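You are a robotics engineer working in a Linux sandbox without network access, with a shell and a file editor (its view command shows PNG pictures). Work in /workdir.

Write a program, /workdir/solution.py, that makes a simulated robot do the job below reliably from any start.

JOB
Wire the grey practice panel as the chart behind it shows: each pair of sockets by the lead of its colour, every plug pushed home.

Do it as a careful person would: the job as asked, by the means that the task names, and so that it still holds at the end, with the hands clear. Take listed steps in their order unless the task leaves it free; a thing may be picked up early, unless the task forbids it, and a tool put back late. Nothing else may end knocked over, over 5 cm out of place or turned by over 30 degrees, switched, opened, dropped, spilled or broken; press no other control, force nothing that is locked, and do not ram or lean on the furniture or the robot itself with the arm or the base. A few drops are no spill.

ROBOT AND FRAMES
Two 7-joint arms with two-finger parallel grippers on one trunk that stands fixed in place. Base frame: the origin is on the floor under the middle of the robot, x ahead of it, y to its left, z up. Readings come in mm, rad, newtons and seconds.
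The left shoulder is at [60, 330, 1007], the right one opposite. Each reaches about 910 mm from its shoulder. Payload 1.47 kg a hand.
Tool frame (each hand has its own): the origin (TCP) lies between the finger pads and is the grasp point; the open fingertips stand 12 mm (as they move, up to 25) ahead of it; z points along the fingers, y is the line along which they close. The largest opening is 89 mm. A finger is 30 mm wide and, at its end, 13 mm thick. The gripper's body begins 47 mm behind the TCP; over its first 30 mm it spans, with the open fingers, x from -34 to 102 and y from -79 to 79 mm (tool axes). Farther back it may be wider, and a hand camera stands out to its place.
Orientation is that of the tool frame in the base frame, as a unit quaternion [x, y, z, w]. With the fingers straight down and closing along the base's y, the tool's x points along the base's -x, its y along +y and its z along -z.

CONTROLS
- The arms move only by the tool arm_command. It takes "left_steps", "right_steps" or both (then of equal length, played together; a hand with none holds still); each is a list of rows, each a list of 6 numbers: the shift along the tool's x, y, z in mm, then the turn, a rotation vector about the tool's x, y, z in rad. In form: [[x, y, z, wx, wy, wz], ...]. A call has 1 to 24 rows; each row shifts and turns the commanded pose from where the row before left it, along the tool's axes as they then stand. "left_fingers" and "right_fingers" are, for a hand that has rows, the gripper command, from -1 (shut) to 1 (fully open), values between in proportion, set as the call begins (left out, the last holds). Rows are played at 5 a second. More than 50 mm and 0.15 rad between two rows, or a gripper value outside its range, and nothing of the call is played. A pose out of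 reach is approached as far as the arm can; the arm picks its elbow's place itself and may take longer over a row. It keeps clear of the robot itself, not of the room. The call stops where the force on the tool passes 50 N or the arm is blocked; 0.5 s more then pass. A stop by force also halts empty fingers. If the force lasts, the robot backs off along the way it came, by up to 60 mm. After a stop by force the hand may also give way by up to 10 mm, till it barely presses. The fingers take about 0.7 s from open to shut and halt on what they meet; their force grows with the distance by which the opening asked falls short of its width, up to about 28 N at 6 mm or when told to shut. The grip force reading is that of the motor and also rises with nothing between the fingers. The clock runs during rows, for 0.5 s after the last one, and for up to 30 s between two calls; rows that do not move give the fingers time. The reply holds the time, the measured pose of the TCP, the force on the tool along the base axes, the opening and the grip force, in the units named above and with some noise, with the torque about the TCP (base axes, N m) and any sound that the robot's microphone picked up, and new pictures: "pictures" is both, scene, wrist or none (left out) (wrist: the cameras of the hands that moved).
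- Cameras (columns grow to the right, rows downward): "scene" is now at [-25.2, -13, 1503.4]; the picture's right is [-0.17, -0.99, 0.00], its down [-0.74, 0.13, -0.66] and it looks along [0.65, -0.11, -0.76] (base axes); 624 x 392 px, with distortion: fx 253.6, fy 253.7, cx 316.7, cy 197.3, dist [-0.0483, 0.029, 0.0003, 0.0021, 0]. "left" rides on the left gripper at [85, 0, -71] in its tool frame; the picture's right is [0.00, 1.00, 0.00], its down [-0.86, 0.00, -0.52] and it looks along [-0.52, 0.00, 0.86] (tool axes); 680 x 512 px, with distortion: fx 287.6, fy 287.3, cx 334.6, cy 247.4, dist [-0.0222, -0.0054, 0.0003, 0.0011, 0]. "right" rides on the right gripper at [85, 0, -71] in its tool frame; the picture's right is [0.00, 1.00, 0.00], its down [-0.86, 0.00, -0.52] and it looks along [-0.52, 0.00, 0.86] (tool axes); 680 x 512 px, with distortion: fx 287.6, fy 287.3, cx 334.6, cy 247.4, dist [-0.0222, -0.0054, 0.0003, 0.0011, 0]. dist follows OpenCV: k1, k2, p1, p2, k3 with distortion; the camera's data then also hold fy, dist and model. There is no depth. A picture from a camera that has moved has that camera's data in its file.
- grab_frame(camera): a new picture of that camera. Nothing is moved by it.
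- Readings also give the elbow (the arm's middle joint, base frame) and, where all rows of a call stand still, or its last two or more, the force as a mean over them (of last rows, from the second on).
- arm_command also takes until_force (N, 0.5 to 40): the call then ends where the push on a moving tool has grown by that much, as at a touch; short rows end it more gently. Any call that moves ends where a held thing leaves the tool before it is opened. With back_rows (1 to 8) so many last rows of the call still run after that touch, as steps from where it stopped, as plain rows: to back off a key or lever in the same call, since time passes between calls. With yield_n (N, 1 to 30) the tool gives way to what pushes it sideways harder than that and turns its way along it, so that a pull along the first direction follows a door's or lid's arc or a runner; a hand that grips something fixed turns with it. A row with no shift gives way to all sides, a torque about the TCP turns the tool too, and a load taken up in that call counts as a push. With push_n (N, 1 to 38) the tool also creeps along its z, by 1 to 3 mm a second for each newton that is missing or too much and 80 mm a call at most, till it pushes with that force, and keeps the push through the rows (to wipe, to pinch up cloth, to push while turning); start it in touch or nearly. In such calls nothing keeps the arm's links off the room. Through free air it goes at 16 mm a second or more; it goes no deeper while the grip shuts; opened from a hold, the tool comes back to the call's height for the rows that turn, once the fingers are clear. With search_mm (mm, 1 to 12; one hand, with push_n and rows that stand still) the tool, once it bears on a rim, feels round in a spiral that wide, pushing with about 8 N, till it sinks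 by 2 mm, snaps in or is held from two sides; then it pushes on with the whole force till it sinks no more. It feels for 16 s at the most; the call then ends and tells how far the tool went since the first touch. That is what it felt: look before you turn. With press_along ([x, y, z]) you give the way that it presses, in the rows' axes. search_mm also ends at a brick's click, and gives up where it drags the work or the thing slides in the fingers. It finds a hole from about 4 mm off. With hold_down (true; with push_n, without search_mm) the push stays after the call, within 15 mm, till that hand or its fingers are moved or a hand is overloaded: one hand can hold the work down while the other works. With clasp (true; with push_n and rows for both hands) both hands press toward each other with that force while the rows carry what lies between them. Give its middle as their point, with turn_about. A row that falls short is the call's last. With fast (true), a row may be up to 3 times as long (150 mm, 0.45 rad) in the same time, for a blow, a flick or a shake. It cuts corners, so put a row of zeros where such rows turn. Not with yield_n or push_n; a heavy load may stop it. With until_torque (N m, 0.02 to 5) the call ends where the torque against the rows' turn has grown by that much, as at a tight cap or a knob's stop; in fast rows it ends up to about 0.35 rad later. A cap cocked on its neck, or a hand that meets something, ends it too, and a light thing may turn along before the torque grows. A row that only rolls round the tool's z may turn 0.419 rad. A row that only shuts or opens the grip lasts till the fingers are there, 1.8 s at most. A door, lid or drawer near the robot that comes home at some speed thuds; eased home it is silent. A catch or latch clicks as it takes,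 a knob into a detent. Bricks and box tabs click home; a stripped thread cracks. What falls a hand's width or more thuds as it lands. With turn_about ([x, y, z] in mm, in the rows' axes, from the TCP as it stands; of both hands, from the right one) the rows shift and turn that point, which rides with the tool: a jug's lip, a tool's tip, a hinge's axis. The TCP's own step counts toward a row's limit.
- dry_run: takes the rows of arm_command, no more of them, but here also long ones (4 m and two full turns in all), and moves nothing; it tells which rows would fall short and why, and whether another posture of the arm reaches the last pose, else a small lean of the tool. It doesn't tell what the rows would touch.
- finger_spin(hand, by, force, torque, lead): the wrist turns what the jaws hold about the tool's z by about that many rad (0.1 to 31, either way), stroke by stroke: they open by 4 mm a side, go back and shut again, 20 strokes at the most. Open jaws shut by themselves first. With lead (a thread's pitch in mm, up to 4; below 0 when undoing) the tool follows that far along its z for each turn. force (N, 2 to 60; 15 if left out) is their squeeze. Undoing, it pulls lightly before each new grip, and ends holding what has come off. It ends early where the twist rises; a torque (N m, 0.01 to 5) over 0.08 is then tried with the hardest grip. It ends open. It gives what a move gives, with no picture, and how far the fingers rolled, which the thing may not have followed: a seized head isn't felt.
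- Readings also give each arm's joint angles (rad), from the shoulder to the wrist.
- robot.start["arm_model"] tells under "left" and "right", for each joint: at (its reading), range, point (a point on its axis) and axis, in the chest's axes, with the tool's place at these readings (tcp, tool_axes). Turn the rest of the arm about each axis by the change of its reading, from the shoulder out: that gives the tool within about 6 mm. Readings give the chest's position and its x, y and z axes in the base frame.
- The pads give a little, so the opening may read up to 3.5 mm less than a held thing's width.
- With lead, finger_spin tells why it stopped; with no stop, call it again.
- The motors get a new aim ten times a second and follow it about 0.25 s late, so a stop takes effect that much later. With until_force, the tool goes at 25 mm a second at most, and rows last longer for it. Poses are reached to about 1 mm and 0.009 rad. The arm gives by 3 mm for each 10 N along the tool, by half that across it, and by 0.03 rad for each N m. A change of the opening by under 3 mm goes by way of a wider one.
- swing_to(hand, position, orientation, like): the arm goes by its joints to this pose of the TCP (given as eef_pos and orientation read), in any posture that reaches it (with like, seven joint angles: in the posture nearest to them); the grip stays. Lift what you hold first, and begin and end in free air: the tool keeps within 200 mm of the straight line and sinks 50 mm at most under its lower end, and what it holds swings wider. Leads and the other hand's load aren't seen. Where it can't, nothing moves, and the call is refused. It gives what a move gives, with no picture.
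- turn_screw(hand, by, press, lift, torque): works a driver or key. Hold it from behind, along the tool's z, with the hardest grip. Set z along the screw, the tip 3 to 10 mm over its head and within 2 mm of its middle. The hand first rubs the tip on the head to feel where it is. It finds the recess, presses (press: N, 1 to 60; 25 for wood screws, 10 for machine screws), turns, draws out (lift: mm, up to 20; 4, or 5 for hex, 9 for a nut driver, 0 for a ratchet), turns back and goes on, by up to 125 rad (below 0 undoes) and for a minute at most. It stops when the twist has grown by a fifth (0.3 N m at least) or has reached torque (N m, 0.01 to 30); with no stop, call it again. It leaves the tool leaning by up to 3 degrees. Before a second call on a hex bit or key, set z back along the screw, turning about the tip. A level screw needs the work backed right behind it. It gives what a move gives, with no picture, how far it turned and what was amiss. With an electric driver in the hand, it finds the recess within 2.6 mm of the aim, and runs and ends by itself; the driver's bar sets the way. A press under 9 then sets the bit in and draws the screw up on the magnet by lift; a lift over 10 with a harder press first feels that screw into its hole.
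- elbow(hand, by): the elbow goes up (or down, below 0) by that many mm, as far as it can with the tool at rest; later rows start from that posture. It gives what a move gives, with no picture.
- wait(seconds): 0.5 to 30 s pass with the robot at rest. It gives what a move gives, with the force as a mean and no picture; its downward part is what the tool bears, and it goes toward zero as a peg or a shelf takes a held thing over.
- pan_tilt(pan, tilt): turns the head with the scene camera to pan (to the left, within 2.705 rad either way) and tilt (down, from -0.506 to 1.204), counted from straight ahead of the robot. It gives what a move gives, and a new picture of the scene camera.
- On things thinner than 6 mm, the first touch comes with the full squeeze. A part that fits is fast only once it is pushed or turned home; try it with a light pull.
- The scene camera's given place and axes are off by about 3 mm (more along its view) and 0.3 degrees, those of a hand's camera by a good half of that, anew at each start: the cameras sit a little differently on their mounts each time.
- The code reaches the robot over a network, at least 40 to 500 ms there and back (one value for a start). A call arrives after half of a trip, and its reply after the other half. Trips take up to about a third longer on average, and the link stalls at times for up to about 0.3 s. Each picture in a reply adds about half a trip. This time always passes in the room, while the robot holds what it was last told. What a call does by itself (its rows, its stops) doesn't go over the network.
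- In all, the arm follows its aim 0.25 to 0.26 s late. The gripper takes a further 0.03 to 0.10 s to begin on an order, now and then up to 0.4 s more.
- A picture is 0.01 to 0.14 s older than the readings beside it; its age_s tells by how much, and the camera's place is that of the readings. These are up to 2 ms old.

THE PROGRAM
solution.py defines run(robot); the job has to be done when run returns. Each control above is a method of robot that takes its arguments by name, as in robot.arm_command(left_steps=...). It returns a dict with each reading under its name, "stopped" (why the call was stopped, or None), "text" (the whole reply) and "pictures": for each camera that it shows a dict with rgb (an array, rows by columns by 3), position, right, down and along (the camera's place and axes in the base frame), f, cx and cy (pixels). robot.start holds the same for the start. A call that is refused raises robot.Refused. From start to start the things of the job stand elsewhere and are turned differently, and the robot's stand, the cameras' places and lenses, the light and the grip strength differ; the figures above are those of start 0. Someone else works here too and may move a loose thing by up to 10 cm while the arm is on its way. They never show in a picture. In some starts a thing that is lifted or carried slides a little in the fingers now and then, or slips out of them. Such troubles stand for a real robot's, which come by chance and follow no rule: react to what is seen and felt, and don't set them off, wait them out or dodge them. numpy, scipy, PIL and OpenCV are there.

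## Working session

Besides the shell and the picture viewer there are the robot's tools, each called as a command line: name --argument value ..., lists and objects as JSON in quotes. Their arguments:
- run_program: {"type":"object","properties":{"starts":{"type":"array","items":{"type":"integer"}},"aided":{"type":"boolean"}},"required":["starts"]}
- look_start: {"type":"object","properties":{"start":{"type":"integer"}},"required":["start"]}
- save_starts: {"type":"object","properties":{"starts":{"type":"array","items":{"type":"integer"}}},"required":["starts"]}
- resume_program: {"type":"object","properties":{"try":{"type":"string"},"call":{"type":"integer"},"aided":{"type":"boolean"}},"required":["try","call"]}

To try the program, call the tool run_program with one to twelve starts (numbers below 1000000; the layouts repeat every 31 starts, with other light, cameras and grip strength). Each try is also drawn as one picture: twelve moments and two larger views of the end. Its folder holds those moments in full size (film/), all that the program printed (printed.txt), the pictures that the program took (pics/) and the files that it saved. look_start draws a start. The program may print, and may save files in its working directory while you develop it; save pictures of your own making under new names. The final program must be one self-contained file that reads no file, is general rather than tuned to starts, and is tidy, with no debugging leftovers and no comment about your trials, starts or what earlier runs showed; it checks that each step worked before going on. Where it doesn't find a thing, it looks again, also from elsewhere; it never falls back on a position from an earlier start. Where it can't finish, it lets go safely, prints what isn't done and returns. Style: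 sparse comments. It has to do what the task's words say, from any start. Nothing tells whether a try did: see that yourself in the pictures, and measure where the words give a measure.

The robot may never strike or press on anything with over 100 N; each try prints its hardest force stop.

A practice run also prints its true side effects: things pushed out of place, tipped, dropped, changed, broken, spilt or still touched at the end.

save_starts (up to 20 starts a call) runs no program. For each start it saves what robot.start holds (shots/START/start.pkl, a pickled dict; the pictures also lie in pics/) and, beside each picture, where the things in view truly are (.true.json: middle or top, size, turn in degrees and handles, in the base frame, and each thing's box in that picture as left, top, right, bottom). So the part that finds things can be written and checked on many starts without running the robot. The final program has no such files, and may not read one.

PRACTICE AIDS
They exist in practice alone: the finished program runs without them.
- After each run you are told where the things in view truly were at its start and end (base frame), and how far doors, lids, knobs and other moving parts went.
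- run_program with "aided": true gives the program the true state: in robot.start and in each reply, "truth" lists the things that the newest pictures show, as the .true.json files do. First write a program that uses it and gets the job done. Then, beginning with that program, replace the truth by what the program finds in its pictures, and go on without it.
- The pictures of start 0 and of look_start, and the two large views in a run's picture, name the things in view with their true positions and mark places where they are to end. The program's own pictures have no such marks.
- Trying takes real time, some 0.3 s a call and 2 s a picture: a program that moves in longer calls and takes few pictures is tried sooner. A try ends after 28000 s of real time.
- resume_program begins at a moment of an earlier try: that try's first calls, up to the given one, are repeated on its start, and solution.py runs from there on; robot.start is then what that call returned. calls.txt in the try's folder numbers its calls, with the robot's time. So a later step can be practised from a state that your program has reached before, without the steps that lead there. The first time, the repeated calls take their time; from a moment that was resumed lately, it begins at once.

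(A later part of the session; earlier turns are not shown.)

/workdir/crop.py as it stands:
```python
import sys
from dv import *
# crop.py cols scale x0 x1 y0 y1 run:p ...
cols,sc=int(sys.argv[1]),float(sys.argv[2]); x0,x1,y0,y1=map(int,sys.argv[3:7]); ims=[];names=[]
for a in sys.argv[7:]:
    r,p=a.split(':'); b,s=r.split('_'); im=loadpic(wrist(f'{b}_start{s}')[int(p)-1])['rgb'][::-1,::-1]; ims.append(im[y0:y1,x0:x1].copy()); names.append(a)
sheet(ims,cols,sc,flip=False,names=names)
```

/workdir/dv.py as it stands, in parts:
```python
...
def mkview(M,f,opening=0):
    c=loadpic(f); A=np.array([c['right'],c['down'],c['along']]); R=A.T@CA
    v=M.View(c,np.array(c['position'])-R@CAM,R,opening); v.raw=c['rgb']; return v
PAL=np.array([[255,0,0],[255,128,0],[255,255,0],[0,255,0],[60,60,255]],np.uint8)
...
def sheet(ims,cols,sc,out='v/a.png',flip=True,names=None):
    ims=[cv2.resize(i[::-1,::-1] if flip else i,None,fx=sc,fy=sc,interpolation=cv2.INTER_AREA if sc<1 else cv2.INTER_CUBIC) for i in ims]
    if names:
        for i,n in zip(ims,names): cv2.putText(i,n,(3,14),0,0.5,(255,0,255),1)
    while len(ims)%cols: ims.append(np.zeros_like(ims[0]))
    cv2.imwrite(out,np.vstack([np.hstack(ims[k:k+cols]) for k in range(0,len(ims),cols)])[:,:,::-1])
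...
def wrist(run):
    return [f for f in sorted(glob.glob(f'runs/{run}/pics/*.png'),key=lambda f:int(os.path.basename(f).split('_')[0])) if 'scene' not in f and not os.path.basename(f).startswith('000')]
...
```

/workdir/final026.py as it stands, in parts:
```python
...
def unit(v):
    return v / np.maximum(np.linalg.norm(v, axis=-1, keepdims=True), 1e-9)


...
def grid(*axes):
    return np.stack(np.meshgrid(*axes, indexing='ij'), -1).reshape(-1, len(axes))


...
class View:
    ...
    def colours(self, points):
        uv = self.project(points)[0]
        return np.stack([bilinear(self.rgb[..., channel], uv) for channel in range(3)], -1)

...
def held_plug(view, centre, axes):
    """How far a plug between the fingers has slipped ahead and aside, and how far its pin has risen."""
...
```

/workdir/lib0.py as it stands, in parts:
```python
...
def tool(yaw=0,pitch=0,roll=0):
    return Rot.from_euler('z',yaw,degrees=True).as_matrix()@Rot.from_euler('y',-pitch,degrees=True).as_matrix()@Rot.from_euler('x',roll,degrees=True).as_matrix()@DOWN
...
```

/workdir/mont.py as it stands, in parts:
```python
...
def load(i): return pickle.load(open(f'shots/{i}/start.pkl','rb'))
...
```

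```bash
cd /workdir && cat dv.py | head -60; ls runs/026_start101/pics | wc -l; ls runs/026_start101/pics | head -20; python3 - <<'E'
from dv import *
import json
fs=wrist('026_start101')
for i,f in enumerate(fs[:140]):
    j=json.load(open(f.replace('.png','.json').replace('.jpg','.json')))
    print(i+1,f.split('/')[-1],[round(v) for v in j['position']] if 'position' in j else list(j))
E
```

```text
import json,glob,os,pickle,cv2,numpy as np
CAM=np.array([85,0,-71.]); 
CA=np.array([[0,1,0],[-.8566,0,-.516],[-.516,0,.8566]])
def loadpic(f):
    f=f[:-4] if f.endswith('.png') else f
    c=json.load(open(f+'.json')); c['rgb']=cv2.imread(f+'.png')[:,:,::-1].copy(); return c
def mkview(M,f,opening=0):
    c=loadpic(f); A=np.array([c['right'],c['down'],c['along']]); R=A.T@CA
    v=M.View(c,np.array(c['position'])-R@CAM,R,opening); v.raw=c['rgb']; return v
PAL=np.array([[255,0,0],[255,128,0],[255,255,0],[0,255,0],[60,60,255]],np.uint8)
def labimg(v):
    o=(v.raw*0.8).astype(np.uint8); m=v.label>=0; o[m]=PAL[v.label[m]]
    e=cv2.morphologyEx(v.hidden.astype(np.uint8),cv2.MORPH_GRADIENT,np.ones((2,2),np.uint8))>0; o[e]=(0,255,255)
    return o
def sheet(ims,cols,sc,out='v/a.png',flip=True,names=None):
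    ims=[cv2.resize(i[::-1,::-1] if flip else i,None,fx=sc,fy=sc,interpolation=cv2.INTER_AREA if sc<1 else cv2.INTER_CUBIC) for i in ims]
    if names:
        for i,n in zip(ims,names): cv2.putText(i,n,(3,14),0,0.5,(255,0,255),1)
    while len(ims)%cols: ims.append(np.zeros_like(ims[0]))
    cv2.imwrite(out,np.vstack([np.hstack(ims[k:k+cols]) for k in range(0,len(ims),cols)])[:,:,::-1])
def survey(s):
    return sorted(glob.glob(f'runs/008_start{s}/pics/*.png'))[3:]
def wrist(run):
    return [f for f in sorted(glob.glob(f'runs/{run}/pics/*.png'),key=lambda f:int(os.path.basename(f).split('_')[0])) if 'scene' not in f and not os.path.basename(f).startswith('000')]
def calls(run): return pickle.load(open(f'runs/{run}/log.pkl','rb'))
def drawplugs(v,plugs,im=None):
    im=v.raw.copy() if im is None else im
    for g in plugs:
        uv=v.project(g.at(np.array([-29.,-18,14,29])))[0]
        P=[tuple(int(round(x)) for x in p) for p in uv]
        cv2.line(im,P[0],P[3],(255,255,255),1); cv2.circle(im,P[3],2,(255,0,255),-1); cv2.circle(im,P[2],1,(0,0,0),-1); cv2.circle(im,P[1],1,(0,0,0),-1)
    return im
def mapimg(M,panel,clouds,plugs=(),extra=None,sc=1.5):
    W,H=int(700*sc),int(420*sc); im=np.full((H+int(150*sc),W,3),40,np.uint8)
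    def px(P):
        q=panel.local(np.array(P,float)); return (int((350-q[1])*sc),int((130-q[0])*sc))
    def pz(P):
        q=panel.local(np.array(P,float)); return (int((350-q[1])*sc),H+int((145-q[2])*sc))
    for x0,x1 in((0,65),(65,130)): cv2.rectangle(im,px(panel.world([x0,180,0])),px(panel.world([x1,-180,0])),(150,150,150),1)
    cv2.line(im,(0,H+int(145*sc)),(W,H+int(145*sc)),(150,150,150),1)
    for k,c in enumerate(clouds):
        for P in c:
            col=tuple(int(v) for v in PAL[k])
            cv2.circle(im,px(P),1 if P[2]<747 else 2,col,-1); cv2.circle(im,pz(P),1,col,-1)
    for g in plugs:
        cv2.line(im,px(g.at(-29.)),px(g.at(29.)),(255,255,255),1); cv2.circle(im,px(g.at(29.)),3,(255,0,255),-1)
        cv2.putText(im,'%.2f'%g.score,px(g.at(40.)),0,.4,(255,255,255),1)
    if extra: extra(im,px)
    return im
820
000_left.json
000_left.png
000_right.json
000_right.png
000_scene.json
000_scene.png
005_right.json
005_right.png
007_right.json
007_right.png
010_right.json
010_right.png
012_right.json
012_right.png
015_right.json
015_right.png
020_left.json
020_left.png
022_left.json
022_left.png
1 005_right.png [314, 5, 1009]
2 007_right.png [385, 130, 1010]
3 010_right.png [381, -163, 1005]
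4 012_right.png [486, -11, 1034]
5 015_right.png [464, -15, 934]
6 020_left.png [384, 138, 1007]
7 022_left.png [382, -156, 1006]
8 025_left.png [484, -12, 1032]
9 027_left.png [468, -10, 932]
10 030_left.png [420, -8, 1070]
11 032_left.png [318, 91, 1005]
12 035_left.png [321, -111, 1006]
13 037_left.png [515, -5, 1043]
14 042_left.png [477, -8, 930]
15 067_left.png [504, 56, 860]
16 076_left.png [320, 5, 1006]
17 078_left.png [322, 200, 1010]
18 081_left.png [516, 101, 1044]
19 089_left.png [467, 148, 928]
20 106_left.png [316, -114, 1007]
21 108_left.png [320, 86, 1006]
22 110_left.png [521, -15, 1043]
23 117_right.png [401, -20, 931]
24 131_right.png [566, -142, 927]
25 139_right.png [320, -56, 1010]
26 141_right.png [314, 140, 1004]
27 143_right.png [519, 40, 1048]
28 150_left.png [460, 45, 928]
29 173_left.png [504, 120, 862]
30 181_left.png [315, 58, 1006]
31 183_left.png [317, -141, 1005]
32 185_left.png [517, -41, 1044]
33 192_right.png [441, 59, 931]
34 206_right.png [567, -11, 927]
35 215_right.png [320, 54, 1013]
36 217_right.png [317, -140, 1004]
37 219_right.png [516, -38, 1044]
38 224_right.png [461, -136, 930]
39 248_right.png [501, -78, 862]
40 253_right.png [513, -78, 868]
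41 258_right.png [512, -76, 869]
42 264_right.png [512, -80, 869]
43 270_right.png [512, -78, 871]
44 275_right.png [513, -76, 866]
45 286_right.png [316, -129, 1010]
46 288_right.png [316, 73, 1007]
47 290_right.png [518, -27, 1046]
48 295_right.png [457, 96, 929]
49 318_right.png [501, -143, 863]
50 328_right.png [315, -98, 1010]
51 330_right.png [314, 102, 1004]
52 332_right.png [516, 4, 1043]
53 340_left.png [467, -57, 929]
54 356_left.png [314, -155, 1006]
55 358_left.png [317, 43, 1004]
56 360_left.png [516, -58, 1044]
57 376_right.png [385, -110, 1006]
58 378_right.png [379, 91, 1007]
59 380_right.png [518, -8, 1044]
60 384_right.png [404, -128, 929]
61 395_right.png [566, -77, 927]
62 403_right.png [312, -67, 1007]
63 405_right.png [323, 129, 1011]
64 407_right.png [512, 32, 1046]
65 411_right.png [402, -84, 930]
66 429_right.png [502, -78, 861]
67 436_right.png [511, -77, 868]
68 441_right.png [510, -76, 868]
69 448_right.png [510, -80, 868]
70 454_right.png [511, -77, 871]
71 459_right.png [512, -77, 866]
72 470_right.png [316, -183, 1005]
73 472_right.png [316, 24, 1007]
74 474_right.png [514, -83, 1046]
75 478_right.png [394, -138, 930]
76 500_right.png [501, -76, 861]
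77 506_right.png [507, -78, 868]
78 511_right.png [499, -75, 860]
79 516_right.png [507, -80, 869]
80 522_right.png [506, -77, 868]
81 527_right.png [505, -79, 864]
82 538_right.png [315, -136, 1010]
83 540_right.png [318, 68, 1006]
84 542_right.png [518, -36, 1048]
85 550_left.png [378, 19, 930]
86 570_left.png [502, -76, 860]
87 577_left.png [315, -164, 1006]
88 579_left.png [316, 38, 1010]
89 581_left.png [516, -62, 1040]
90 597_right.png [381, -114, 1009]
91 599_right.png [381, 94, 1010]
92 601_right.png [518, -8, 1044]
93 605_right.png [374, 45, 931]
94 624_right.png [503, -77, 863]
95 631_right.png [318, -134, 1004]
96 633_right.png [315, 67, 1009]
97 635_right.png [516, -34, 1045]
98 639_right.png [424, -56, 928]
99 657_right.png [502, -76, 861]
100 664_right.png [313, -162, 1009]
101 666_right.png [317, 37, 1010]
102 668_right.png [513, -65, 1044]
103 672_right.png [404, -74, 932]
104 692_right.png [501, -76, 861]
105 700_right.png [317, -131, 1009]
106 702_right.png [318, 68, 1008]
107 704_right.png [514, -36, 1045]
108 708_right.png [350, 10, 930]
109 726_right.png [502, -76, 861]
110 734_right.png [317, -163, 1009]
111 736_right.png [321, 44, 1006]
112 738_right.png [512, -67, 1045]
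113 744_left.png [408, -109, 932]
114 762_left.png [503, -76, 860]
115 769_left.png [316, -180, 1007]
116 771_left.png [318, 19, 1006]
117 773_left.png [506, -78, 1039]
118 777_left.png [420, -92, 927]
119 799_left.png [504, -75, 860]
120 806_left.png [317, -138, 1006]
121 808_left.png [320, 65, 1006]
122 810_left.png [516, -41, 1044]
123 814_left.png [395, -65, 929]
124 836_left.png [504, -75, 860]
125 843_left.png [318, -164, 1008]
126 845_left.png [318, 41, 1002]
127 847_left.png [512, -63, 1042]
128 851_left.png [395, -97, 928]
129 873_left.png [503, -75, 859]
130 880_left.png [317, -136, 1004]
131 882_left.png [318, 61, 1008]
132 884_left.png [516, -40, 1041]
133 888_left.png [455, 28, 926]
134 906_left.png [503, -76, 862]
135 913_left.png [313, -159, 1008]
136 915_left.png [322, 47, 1005]
137 917_left.png [515, -61, 1042]
138 921_left.png [471, 21, 928]
139 941_left.png [503, -74, 857]
140 948_left.png [317, -141, 1004]
```

```bash
cd /workdir && python3 crop.py 3 0.9 90 590 0 400 026_101:37 026_101:38 026_101:39 026_101:40 026_101:41 026_101:42 026_101:43 026_101:44 026_101:47
```

```text
(no output)
```

View /workdir/v/a.png

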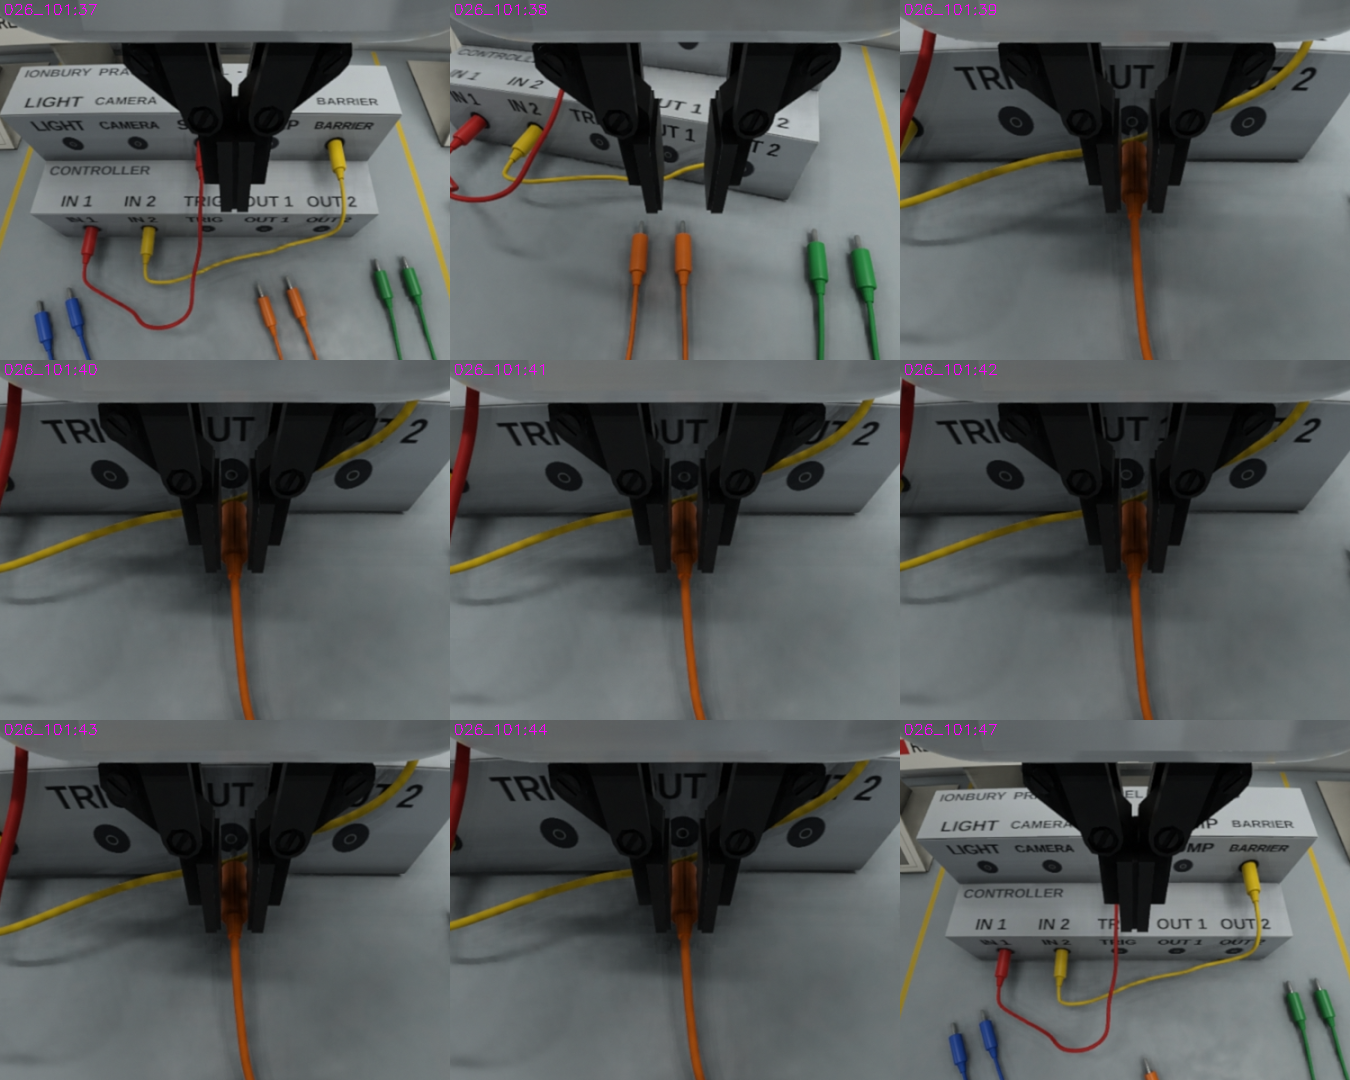

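```bash
cd /workdir && python3 crop.py 4 2.6 290 410 90 260 026_101:39 026_101:40 026_101:41 026_101:42 026_101:43 026_101:44 026_101:66 026_101:67 026_101:76 026_101:77 026_101:86 026_101:94
```

```text
(no output)
```

View /workdir/v/a.png

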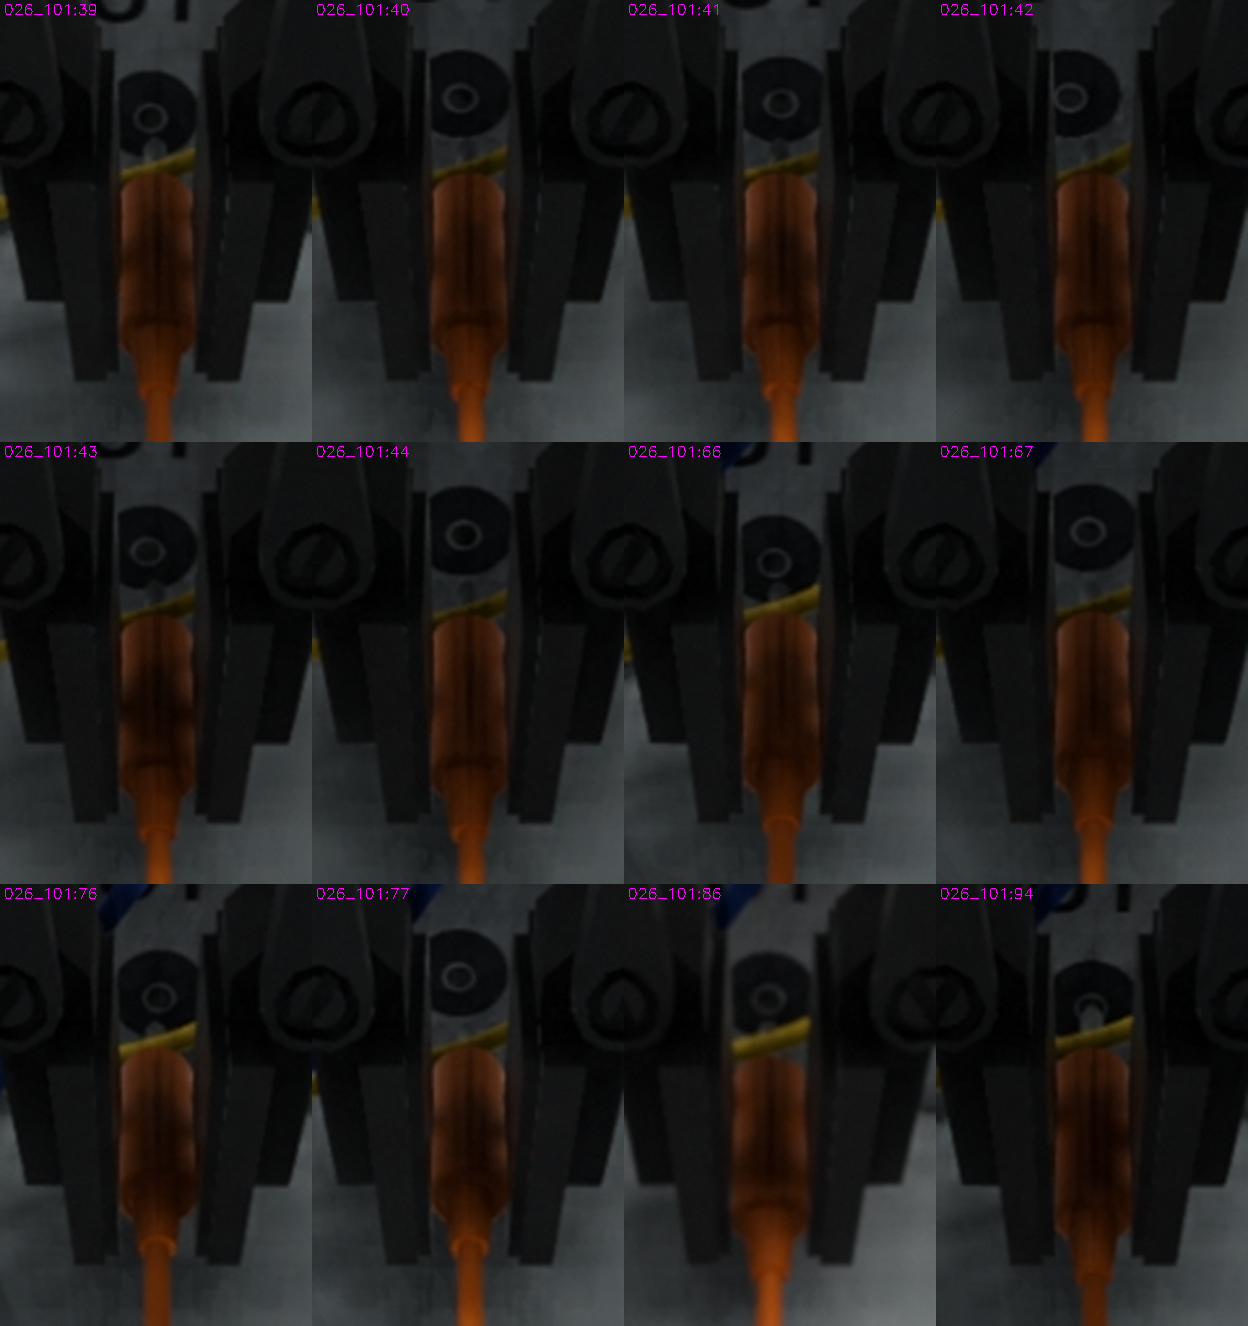

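```bash
cd /workdir && python3 crop.py 4 2.6 290 410 90 260 026_101:15 026_101:29 026_101:49 026_101:24 026_101:39 026_101:66 026_101:99 026_101:104 026_101:109 026_101:114 026_101:119 026_101:124; grep -n "def held_plug" -A48 p1_vis.py
```

```text
477:def held_plug(view, centre, axes):
478-    """How far a plug between the fingers has slipped ahead and aside, and how far its pin has risen."""
479-    along, across = np.arange(-46, 36, .25), np.arange(-10, 10.1, .25)
480-    rgb = view.colours(centre + grid(-along, across, [0]).reshape(len(along), -1, 3) @ axes.T)
481-    core = np.ix_(np.abs(along + 8) < 8, np.abs(across) < 4)
482-    colour = rgb[core].mean((0, 1))
483-    strength = rgb @ unit(colour - colour.mean()) / (rgb.mean(-1) + 6)
484-    inside = np.clip(4 * strength / max(np.median(strength[core]), .3) - 1.5, 0, 1)
485-    widths = .25 * inside.sum(1)
486-    barrel = np.median(widths[core[0]])
487-    if not 10 < barrel < 17:
488-        return None
489-    front = along[(widths < 6) & (along > -8)].min(initial=99)
490-    rear = along[(widths < barrel - 3) & (along < -8)].max(initial=-99)
491-    nose = inside[np.abs(along - front + 8) < 4].sum(0)
492-
493-    # The camera looks at it from behind, so a plug that points up looks longer.
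494-    longer = front - rear - (SEEN_FRONT - SEEN_REAR)
495-    if not -5.5 < rear - SEEN_REAR < 8 or abs(longer) > 7:
496-        return None
497-    return rear - SEEN_REAR, nose @ across / nose.sum(), 1.5 * (longer - np.clip(longer, -.4, .4))
498-
499-
500-def dark_band(view, panel, socket, k, aside):
501-    """How much wider the dark band between a plug's front and its socket's rim looks than it should."""
502-    ahead, middle = panel.axes[0], panel.socket(socket)
503-    sight = unit(middle - view.origin)
504-    side = unit(np.cross(ahead, sight))
505-    top = np.cross(side, ahead) * -np.sign(np.cross(side, ahead) @ sight)
506-    barrel, disc = np.sqrt(np.square([BARREL, DISC]) - aside ** 2)
507-    due = (disc - barrel) * (sight @ ahead) / -(sight @ top)
508-    along = np.arange(-10, min(due, 9) + 6, .25)
509-    line = middle + aside * side + barrel * top + np.outer(along, ahead)
510-    uv = view.project(line)[0]
511-    if due > 7 or view.hidden[view.pixel(uv)].any() or view.label[view.pixel(uv[0])] != k:
512-        return None
513-    rgb = view.colours(line)
514-    colour = rgb[:12].mean(0)
515-    tint = colour - colour.mean()
516-    plug = rgb @ tint / (tint @ tint)
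517-    rest = rgb - np.outer(plug, colour)
518-    face = rest.mean(1) / max(rest[-6:].mean(), 1) * (plug < .7)
519-    if plug[-8:].max() > .2 or rest.std(1).max() > .25 * tint.std():
520-        return None
521-    return float(.25 * (1 - np.clip(2 * plug - .5, 0, 1) - np.clip(2.5 * face - 1, 0, 1)).sum() - due)
522-
523-
524-def follow_cable(points, plug):
525-    """Places along the cable that leaves a plug, each with the way to it."""
```

View /workdir/v/a.png

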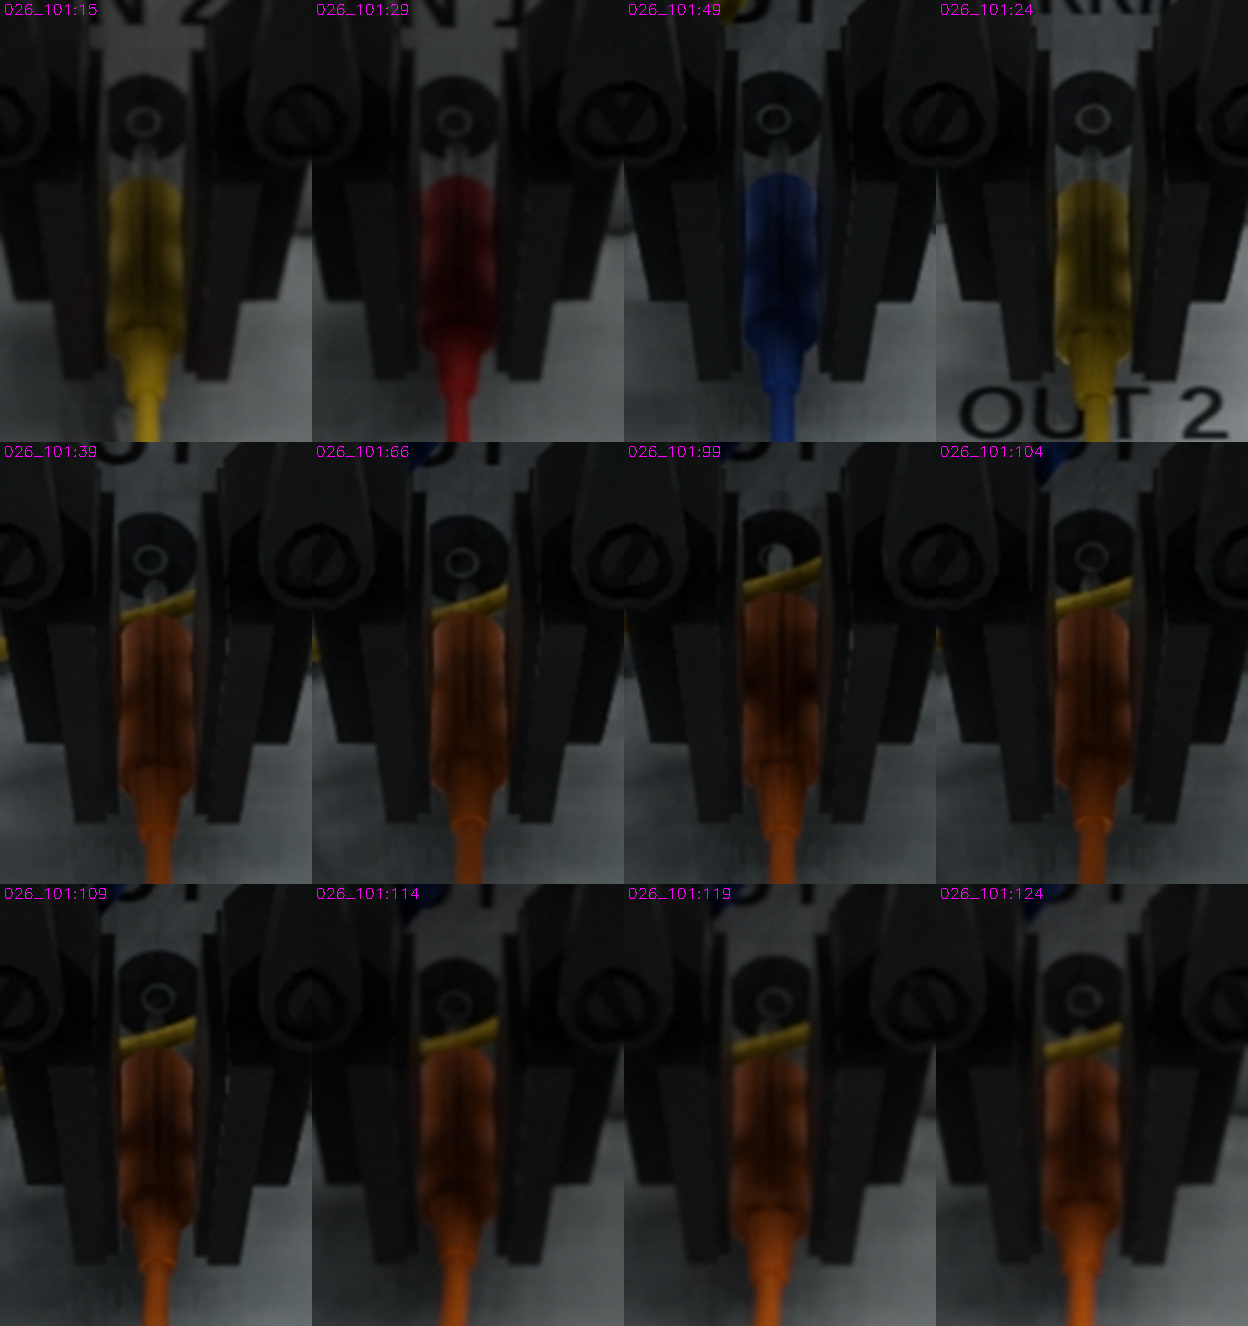

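```bash
cd /workdir && sed -n 1,135p p1_vis.py; cat build.py; cat hv5.py | head -50
```

```text
"""Wires the practice panel as the chart behind it shows."""
import itertools

import cv2
import numpy as np
from scipy.optimize import least_squares, minimize
from scipy.spatial import cKDTree
from scipy.spatial.transform import Rotation

# Lengths are in mm and angles in degrees.
HUES = {'red': (-20, 11), 'orange': (11, 40), 'yellow': (40, 80),
        'green': (90, 170), 'blue': (195, 260)}
COLOURS = list(HUES)
UP = np.array([0., 0., 1.])

TABLE = 740.
PITCH = 66.
ROWS = ((0., 30.), (65., 96.))      # each row's set-back and socket height
STEPS = (66., 134.)
HALF_WIDTH, DEPTH = 180., 130.
DISC = 9.5
SOCKETS = [(row, col) for row in (0, 1) for col in range(5)]

BARREL, FRONT, REAR, TAIL, PIN = 6.5, 13., -19., -29., 29.      # along the plug, from its middle
SEEN_FRONT, SEEN_REAR = 19.6, -20.6                             # where a held barrel's outline ends
CABLE, LENGTH = 1.75, 285.


def unit(v):
    return v / np.maximum(np.linalg.norm(v, axis=-1, keepdims=True), 1e-9)


def direction(heading, tilt=0.):
    a, b = np.broadcast_arrays(np.radians(heading), np.radians(tilt))
    return np.stack([np.cos(a) * np.cos(b), np.sin(a) * np.cos(b), np.sin(b)], -1)


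def heading_of(v):
    return np.degrees(np.arctan2(v[..., 1], v[..., 0]))


def wrap(angle):
    return (angle + 180) % 360 - 180


def grid(*axes):
    return np.stack(np.meshgrid(*axes, indexing='ij'), -1).reshape(-1, len(axes))


def bilinear(image, uv):
    h, w = image.shape
    u, v = np.clip(uv[..., 0], 0, w - 1.001), np.clip(uv[..., 1], 0, h - 1.001)
    i, j = v.astype(int), u.astype(int)
    a, b = v - i, u - j
    return ((image[i, j] * (1 - b) + image[i, j + 1] * b) * (1 - a)
            + (image[i + 1, j] * (1 - b) + image[i + 1, j + 1] * b) * a)


def grown(mask, radius):
    shape = cv2.getStructuringElement(cv2.MORPH_ELLIPSE, (2 * radius + 1,) * 2)
    return cv2.dilate(mask.astype(np.uint8), shape) > 0


def depth_inside(mask):
    return cv2.distanceTransform(mask.astype(np.uint8), cv2.DIST_L2, cv2.DIST_MASK_PRECISE)


class View:
    """A hand camera's picture, with its pixels sorted by lead colour."""

    def __init__(self, picture, tcp, axes, opening, mount=np.zeros(6)):
        self.given = (np.array(picture['position'], float),
                      np.array([picture['right'], picture['down'], picture['along']], float))
        self.focal = np.array([picture['f'], picture.get('fy', picture['f'])])
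        self.middle = np.array([picture['cx'], picture['cy']])
        self.dist = np.array(picture.get('dist', np.zeros(5)), float)
        self.tcp, self.tool = tcp, axes
        self.origin, self.axes = self.mounted(mount)
        rgb = np.asarray(picture['rgb'], np.float32)
        self.hidden = self.gripper_mask(rgb.shape[:2], opening)
        self.sort_colours(rgb)
        self.fields = {}

    def mounted(self, mount):
        """The camera's place and axes, given its mount's shift and turn in the tool frame."""
        turn = Rotation.from_rotvec(self.tool @ mount[3:], degrees=True).as_matrix()
        return self.given[0] + self.tool @ mount[:3], self.given[1] @ turn.T

    def gripper_mask(self, shape, opening):
        pad = grid((-15, 15), (0, 7), (-20, 25))
        finger = grid((-7, 7), (2, 14), (-20, 7))
        links = np.r_[grid((-8, 8), (4, 19), (-14, -12)), grid((-8, 8), (0, 32), (-40, -36))]
        mask = np.zeros(shape, np.uint8)
        for part, side in itertools.product((pad, finger, links), (-1, 1)):
            corners = ((part + [0, opening / 2, 0]) * [1, side, 1]) @ self.tool.T + self.tcp
            hull = cv2.convexHull(self.project(corners)[0].round().astype(np.int32))
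            cv2.fillConvexPoly(mask, hull, 1)
        mask[int(self.middle[1] + .7 * self.focal[1]):] = 1
        mask[[0, -1]] = mask[:, [0, -1]] = 1
        return grown(mask, 3)

    def sort_colours(self, rgb):
        lit = rgb[~self.hidden & (rgb.min(2) > 25) & (rgb.max(2) < 245)]
        rgb = cv2.GaussianBlur(rgb, (0, 0), .6) / np.median(lit / lit[:, 1:2], 0)
        hue, sat, value = cv2.split(cv2.cvtColor(rgb, cv2.COLOR_RGB2HSV))
        hue = np.where(hue > 330, hue - 360, hue)
        chroma = sat * value
        self.rgb, self.grey = rgb, rgb.mean(2)
        self.label = np.full(hue.shape, -1, np.int8)
        for k, (low, high) in enumerate(HUES.values()):
            own = (hue >= low) & (hue < high) & (sat > .22) & (chroma > 9)
            peak = cv2.dilate(np.where(own, sat, 0), np.ones((5, 5), np.uint8))
            own &= (peak > (.33 if COLOURS[k] == 'green' else .45)) & (sat > .55 * peak)
            _, blobs, stats, _ = cv2.connectedComponentsWithStats(own.astype(np.uint8))
            self.label[own & (stats[blobs, cv2.CC_STAT_AREA] >= 12)] = k
        self.coloured = grown(self.label >= 0, 1)
        shade = np.log(self.grey + 10)
        self.detail = np.clip(shade - cv2.GaussianBlur(shade, (0, 0), 2.5), -.15, .15)
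        self.detail[grown(self.coloured | self.hidden, 2)] = 0

    def project(self, points):
        q = (points - self.origin) @ self.axes.T
        depth = np.maximum(q[..., 2], 1.)
        x, y = np.clip(q[..., 0] / depth, -1.6, 1.6), np.clip(q[..., 1] / depth, -1.6, 1.6)
        k1, k2, p1, p2, k3 = self.dist
        r = x * x + y * y
        bent = np.stack([x * k + 2 * p1 * x * y + p2 * (r + 2 * x * x),
                         y * k + p1 * (r + 2 * y * y) + 2 * p2 * x * y], -1)
        return bent * self.focal + self.middle, depth

    def rays(self, uv):
        lens = np.diag([*self.focal, 1.])
        lens[:2, 2] = self.middle
        if not len(uv):
import sys,re
parts=['p1_vis.py','p2_arm.py']+[a for a in sys.argv[1:] if a.endswith('.py')]
if len(parts)==2: parts+=['p3_plan.py','p4_job.py']
s=''.join(open(p).read() for p in parts)
if 'final' in sys.argv: s=''.join(l for l in s.splitlines(True) if not l.rstrip().endswith('#D'))
else: s+=open('devlib.py').read()
open('solution.py','w').write(s)
compile(s,'solution.py','exec'); print(len(s.splitlines()),'lines')
from hv import *
np.set_printoptions(precision=1,suppress=True,linewidth=200)
E=[]
for h in H:
    v=view(h); R=h['R']; c=h['tcp']+R@[-8.5,0,h['reach']]
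    q=(R.T@(np.array(h['t']['centre'])-c))*[-1,1,-1]; rise=q[2]+29*np.sin(np.radians(h['t']['tilt']-90))
    o=M.held_plug(v,c,R)
    if o is None: print('None',h['run'],h['p'],q,h['t']['tilt']); continue
    E.append([o[0]-q[0],o[1]-q[1],o[2]-rise])
    if abs(E[-1][2])>1.8: print(h['run'],h['p'],q,h['t']['tilt'],np.array(o),round(rise,1))
print(np.mean(E,0),np.std(E,0))
```

```bash
cd /workdir && cat hv.py; cat holds.py; cat lib0.py | head -30; grep -n "def colours" -A8 p1_vis.py; cat devlib.py
```

```text
from rp import *
import pickle
H=pickle.load(open('/tmp/holds.pkl','rb'))
def view(h):
    v=M.View(h['pic'],h['tcp'],h['R'],max(h['w'],0),h['mount']); v.raw=h['pic']['rgb']; return v
def get(run,p): return [h for h in H if h['run']==run and h['p']==p][0]
if __name__=='__main__':
    ims=[]
    for a in sys.argv[1:]:
        run,p=a.split(':'); run=run.replace('_','_start'); h=get(run,int(p)); v=view(h)
        im=np.ascontiguousarray(v.raw[130:400,260:410]); im=(255*(im/255.)**.7).astype(np.uint8)
        im=cv2.resize(im,None,fx=2.2,fy=2.2,interpolation=cv2.INTER_CUBIC)
        meant=M.Plug(0,h['tcp']+h['R']@[-8.5,0,h['reach']],-h['R'][:,0])
        for s in (29,13,-19,-29):
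            u=(v.project(meant.at(s))[0]-[260,130]+.5)*2.2
            cv2.line(im,(int(u[0])-70,int(u[1])),(int(u[0])-55,int(u[1])),(255,0,255),1)
        cv2.putText(im,f"{a} t{h['t']['tilt']}",(3,14),0,.5,(255,255,255),1); ims.append(im)
    while len(ims)%5: ims.append(ims[0]*0)
    cv2.imwrite('v/a.png',np.vstack([np.hstack(ims[i:i+5]) for i in range(0,len(ims),5)])[:,:,::-1])
# dataset of hold views with truth
from rp import *
import re,sys,pickle
out=[]
for run in sys.argv[2:]:
  for d in sorted(glob.glob(f'runs/{run}_*')):
    r=Run(d[5:]); L=open(d+'/notes.txt').read().split('\n'); c=r.calls
    for i,l in enumerate(L):
        if 'MOVE' in l: w=l.split('MOVE')[1].split(); col=w[0]; sock=(int(w[1][1]),int(w[2][0])); side=w[3]
        if '  side' in l: reach=float(l.split('reach')[1])
        if '  hold' in l:
            n=int(l[1:].split()[0]); p=int(l.split(']')[0].split('p')[1]); rd=r.readings(n); tcp=np.array(rd[side+'_eef_pos']); R=M.Rotation.from_quat(rd[side+'_orientation']).as_matrix()
            rec=[s for s in r.scenes if s[2]<p][-1][3]
            T=[t for t in c[n-1][2].get('truth') or [] if t['name']==col+' plug']
            if not T: continue
            t=min(T,key=lambda t:np.linalg.norm(np.array(t['centre'])-tcp))
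            if np.linalg.norm(np.array(t['centre'])-tcp)>60: continue
            pic=loadpic(r.pics[p-1])
            m=[m for m in L[i+1:] if '  push' in m or 'SURVEY' in m][0]
            short=float(m.split()[4]) if 'push' in m else None
            out.append(dict(run=d[5:],p=p,k=M.COLOURS.index(col),sock=sock,side=side,reach=reach,tcp=tcp,R=R,w=rd[side+'_grip_width'],mount=rec['mounts'][side],panel=rec['panel'],t=t,pic=pic,short=short))
pickle.dump(out,open(sys.argv[1],'wb')); print(len(out))
import numpy as np, cv2, pickle
from scipy.spatial.transform import Rotation as Rot
DOWN=np.array([[-1.,0,0],[0,1,0],[0,0,-1]])
def tool(yaw=0,pitch=0,roll=0):
    return Rot.from_euler('z',yaw,degrees=True).as_matrix()@Rot.from_euler('y',-pitch,degrees=True).as_matrix()@Rot.from_euler('x',roll,degrees=True).as_matrix()@DOWN
class Bot:
    def __init__(s,robot):
        s.r=robot; s.last=robot.start; s.log=[]
        s.cmd={h:s.pose(h) for h in('left','right')}
    def pose(s,h):
        return np.array(s.last[h+'_eef_pos'],float),Rot.from_quat(s.last[h+'_orientation']).as_matrix()
    def rows(s,h,p,R,step=40,turn=0.12):
        p0,R0=s.cmd[h]; p=np.array(p,float)
        w=Rot.from_matrix(R0.T@R).as_rotvec()
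        n=int(max(1,np.ceil(np.linalg.norm(p-p0)/step),np.ceil(np.linalg.norm(w)/turn)))
        out=[]
        for i in range(n):
            Ri=R0@Rot.from_rotvec(w*i/n).as_matrix()
            out.append([float(v) for v in np.r_[Ri.T@(p-p0)/n,w/n]])
        return out
    def call(s,name,**k):
        r=getattr(s.r,name)(**k)
        if 'left_eef_pos' in r: s.last=r
        s.log.append((name,k,r))
        return r
    def move(s,h,p,R,fingers=None,step=40,still=0,**k):
        rows=s.rows(h,p,R,step)+[[0]*6]*still
        while rows:
            a={h+'_steps':rows[:24]}; rows=rows[24:]
            if fingers is not None: a[h+'_fingers']=fingers
159:    def colours(self, points):
160-        uv = self.project(points)[0]
161-        return np.stack([bilinear(self.rgb[..., channel], uv) for channel in range(3)], -1)
162-
163-    def field(self, k):
164-        """Signed distance to a colour's outline (inside positive), and where it cannot be told."""
165-        if k not in self.fields:
166-            own = self.label == k
167-            signed = np.where(own, depth_inside(own) - .5, .5 - depth_inside(~own))


import pickle, time as _time
class Dev:
    def __init__(s): s.calls=[]; s.lines=[]; s.npic=0; s.keep=[]; s.t=0
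    def note(s,*a):
        with np.printoptions(precision=1,suppress=True):
            s.lines.append(f'[{len(s.calls)} t{s.t:.0f} p{s.npic}] '+' '.join(f'{x:.2f}' if isinstance(x,float) else str(x) for x in a))
    def pic(s): s.npic+=1
    def store(s,kind,**k): s.keep.append((kind,len(s.calls),s.npic,k))
    def moved(s,h,goal,r,options):
        p=h.pose; extra=[l for l in r['text'].split('\n') if not l.startswith(('left','right','chest','head','time_s'))]
        s.note('  mv',h.side[0],goal.point,'%.0f'%goal.yaw,'err',p.point-goal.point,'%.1f'%(p.yaw-goal.yaw),'F',np.array(r.get(h.side+'_mean force',r[h.side+'_ft_force'])),'w',r[h.side+'_grip_width'],options or '',(r['stopped'] or '')[:70],str(extra)[:150] if extra else '')
    def dangle(s,h,k):
        r=h.robot.pan_tilt(pan=float(np.arctan2(h.pose.point[1],h.pose.point[0]+25)),tilt=.9)
        s.note('  dangle',[(t['name'][0],(np.array(t['centre'])-h.pose.point).round().tolist(),t.get('tilt')) for t in r.get('truth') or [] if t['name']==COLOURS[k]+' plug' or ('plug' in t['name'] and t['centre'][2]>850)])
    def save(s):
        open('notes.txt','w').write('\n'.join(s.lines)+'\n'); pickle.dump((s.calls,s.keep),open('log.pkl','wb'))
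dev=Dev()
class Proxy:
    def __init__(s,r): s._r=r; s.start=r.start; s.Refused=r.Refused; dev.keep.append(('start',0,0,{k:v for k,v in r.start.items() if k!='pictures'}))
    def __getattr__(s,n):
        def f(**k):
            r=getattr(s._r,n)(**k); dev.t=r.get('time_s',dev.t)
            dev.calls.append((n,k,{a:b for a,b in r.items() if a!='pictures'})); return r
        return f
_run=run
def run(robot):
    import traceback
    try: _run(Proxy(robot))
    except Exception:
        dev.note(traceback.format_exc()); print(traceback.format_exc())
    finally: dev.save()
```

```bash
cd /workdir && cat rp.py | head -40; cat > h6.py <<'E'
from dv import *
import importlib.util,sys
def load(f):
    sp=importlib.util.spec_from_file_location(f[:-3],f); m=importlib.util.module_from_spec(sp); sp.loader.exec_module(m); return m
M=load('final026.py')
np.set_printoptions(precision=1,suppress=True,linewidth=200)
fs=wrist('026_start101'); ims=[]
for p in (15,29,49,24,39,40,66,76,86,94,99,104,109,114,119,124):
    v=mkview(M,fs[p-1],12.5); c=v.tcp+v.tool@[-8.5,0,19.5]
    o=M.held_plug(v,c,v.tool)
    along, across = np.arange(-46, 36, .25), np.arange(-10, 10.1, .25)
    rgb = v.colours(c + M.grid(-along, across, [0]).reshape(len(along), -1, 3) @ v.tool.T)
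    core = np.ix_(np.abs(along + 8) < 8, np.abs(across) < 4)
    colour = rgb[core].mean((0, 1)); u=M.unit(colour-colour.mean())
    tint=rgb-rgb.mean(-1,keepdims=True)
    strength = rgb @ u / (rgb.mean(-1) + 6)
    inside = np.clip(4 * strength / max(np.median(strength[core]), .3) - 1.5, 0, 1)
    ang=np.degrees(np.arccos(np.clip(M.unit(tint)@u,-1,1)))
    print(p,o and np.array(o),np.percentile(ang[inside>.5],[50,90,95,99]))
    ims.append(np.hstack([np.clip(rgb*2,0,255),np.dstack([inside*255]*3),np.dstack([np.clip(ang*8,0,255)*(inside>.1),inside*60,inside*0])]).astype(np.uint8)[::-1])
sheet(ims,6,1.0,flip=False)
E
python3 h6.py
```

```text
import importlib.util,sys,os,subprocess
from dv import *
def load():
    src=''.join(open(p).read() for p in ['p1_vis.py','p2_arm.py','p3_plan.py','p4_job.py'])+open('devlib.py').read()
    open('/tmp/M.py','w').write(src)
    sp=importlib.util.spec_from_file_location('M','/tmp/M.py'); M=importlib.util.module_from_spec(sp); sp.loader.exec_module(M); return M
M=load()
class Run:
    def __init__(s,name):
        s.name=name; s.calls,s.keep=calls(name); s.pics=wrist(name); s.scenes=[k for k in s.keep if k[0]=='scene']
        s.grabs=[i for i,c in enumerate(s.calls) if c[0]=='grab_frame']
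    def readings(s,n):
        r=dict(s.keep[0][3])
        for c in s.calls[:n]: r.update(c[2])
        return r
    def view(s,p,rec=None):
        "p: 1-based picture number"
        rec=rec or s.scenes[0][3]; i=s.grabs[p-1]; side=s.calls[i][1]['camera']; r=s.readings(i)
        c=loadpic(s.pics[p-1]); R=M.Rotation.from_quat(r[side+'_orientation']).as_matrix()
        v=M.View(c,np.array(r[side+'_eef_pos'],float),R,max(r[side+'_grip_width'],0),rec['mounts'][side]); v.raw=c['rgb']; v.side=side
        v.hide_tapes(rec['tapes']); return v
    def rec(s,p): return min(s.scenes,key=lambda k:abs(k[2]-p))
    def truth(s,n):
        for c in s.calls[:n][::-1]:
            if c[2].get('truth'): return c[2]['truth']
    def job(s,p,extra=0):
        _,n,p,rec=s.rec(p)
        class Rb: start=s.readings(n)
        j=M.Job(Rb); j.panel=M.Panel(*rec['panel']); j.bench=M.Bench(M.Panel(*rec['front']),rec['tapes']); j.wiring=rec['wiring']; j.snapped=set(rec['snapped'])
        j.views=[s.view(q,rec) for q in range(p-2,p+1+extra)]
        j.hand=[h for h in j.hands if h.side==j.views[0].side][0]
        j.scene=M.Scene(j.views,j.panel,j.bench,j.wiring,j.snapped); j.n=n
        return j
def show(j,out='v/a.png',sc=1.0):
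    a=np.hstack([cv2.resize(drawplugs(v,j.scene.plugs)[::-1,::-1],None,fx=sc,fy=sc)[:,:,:] for v in j.views[:2]])
    m=mapimg(M,j.panel,[j.scene.leads[k] for k in range(5)],j.scene.plugs,sc=.9)
    b=cv2.resize(drawplugs(j.views[-1],j.scene.plugs)[::-1,::-1],None,fx=sc,fy=sc)
    m=cv2.resize(m,(b.shape[1],b.shape[0]))
    cv2.imwrite(out,np.vstack([a,np.hstack([b,m])])[:,:,::-1])
if __name__=='__main__':
15 [-0.6 -0.5  0. ] [ 0.7  2.5  5.4 44.7]
29 [ 0.6 -0.4 -1.2] [0.7 1.8 2.3 3.6]
49 [ 0.6 -2.2  0. ] [1.5 2.9 3.5 5.3]
24 [-1.1 -2.2 -0.1] [0.6 1.8 2.2 3.1]
39 [ 0.1 -1.8  6.6] [ 1.2  3.5 22.9 26.1]
40 [ 0.1 -1.8  6.2] [ 1.1  3.5 20.8 25.8]
66 [ 1.9 -1.7  6.6] [ 1.1  8.4 24.5 25.8]
76 [ 4.6 -1.6  4.7] [ 1.4 10.9 25.2 26.2]
86 None [ 1.3 24.7 26.1 26.5]
94 None [ 1.8 20.2 26.9 28.6]
99 None [ 1.4 15.8 25.2 26.4]
104 None [ 1.3 22.8 26.5 27.4]
109 None [ 1.4 23.2 26.5 27.5]
114 None [ 1.8 21.8 26.6 27.8]
119 None [ 1.4 21.8 26.1 27.1]
124 None [ 1.3 22.3 25.6 26.5]
```

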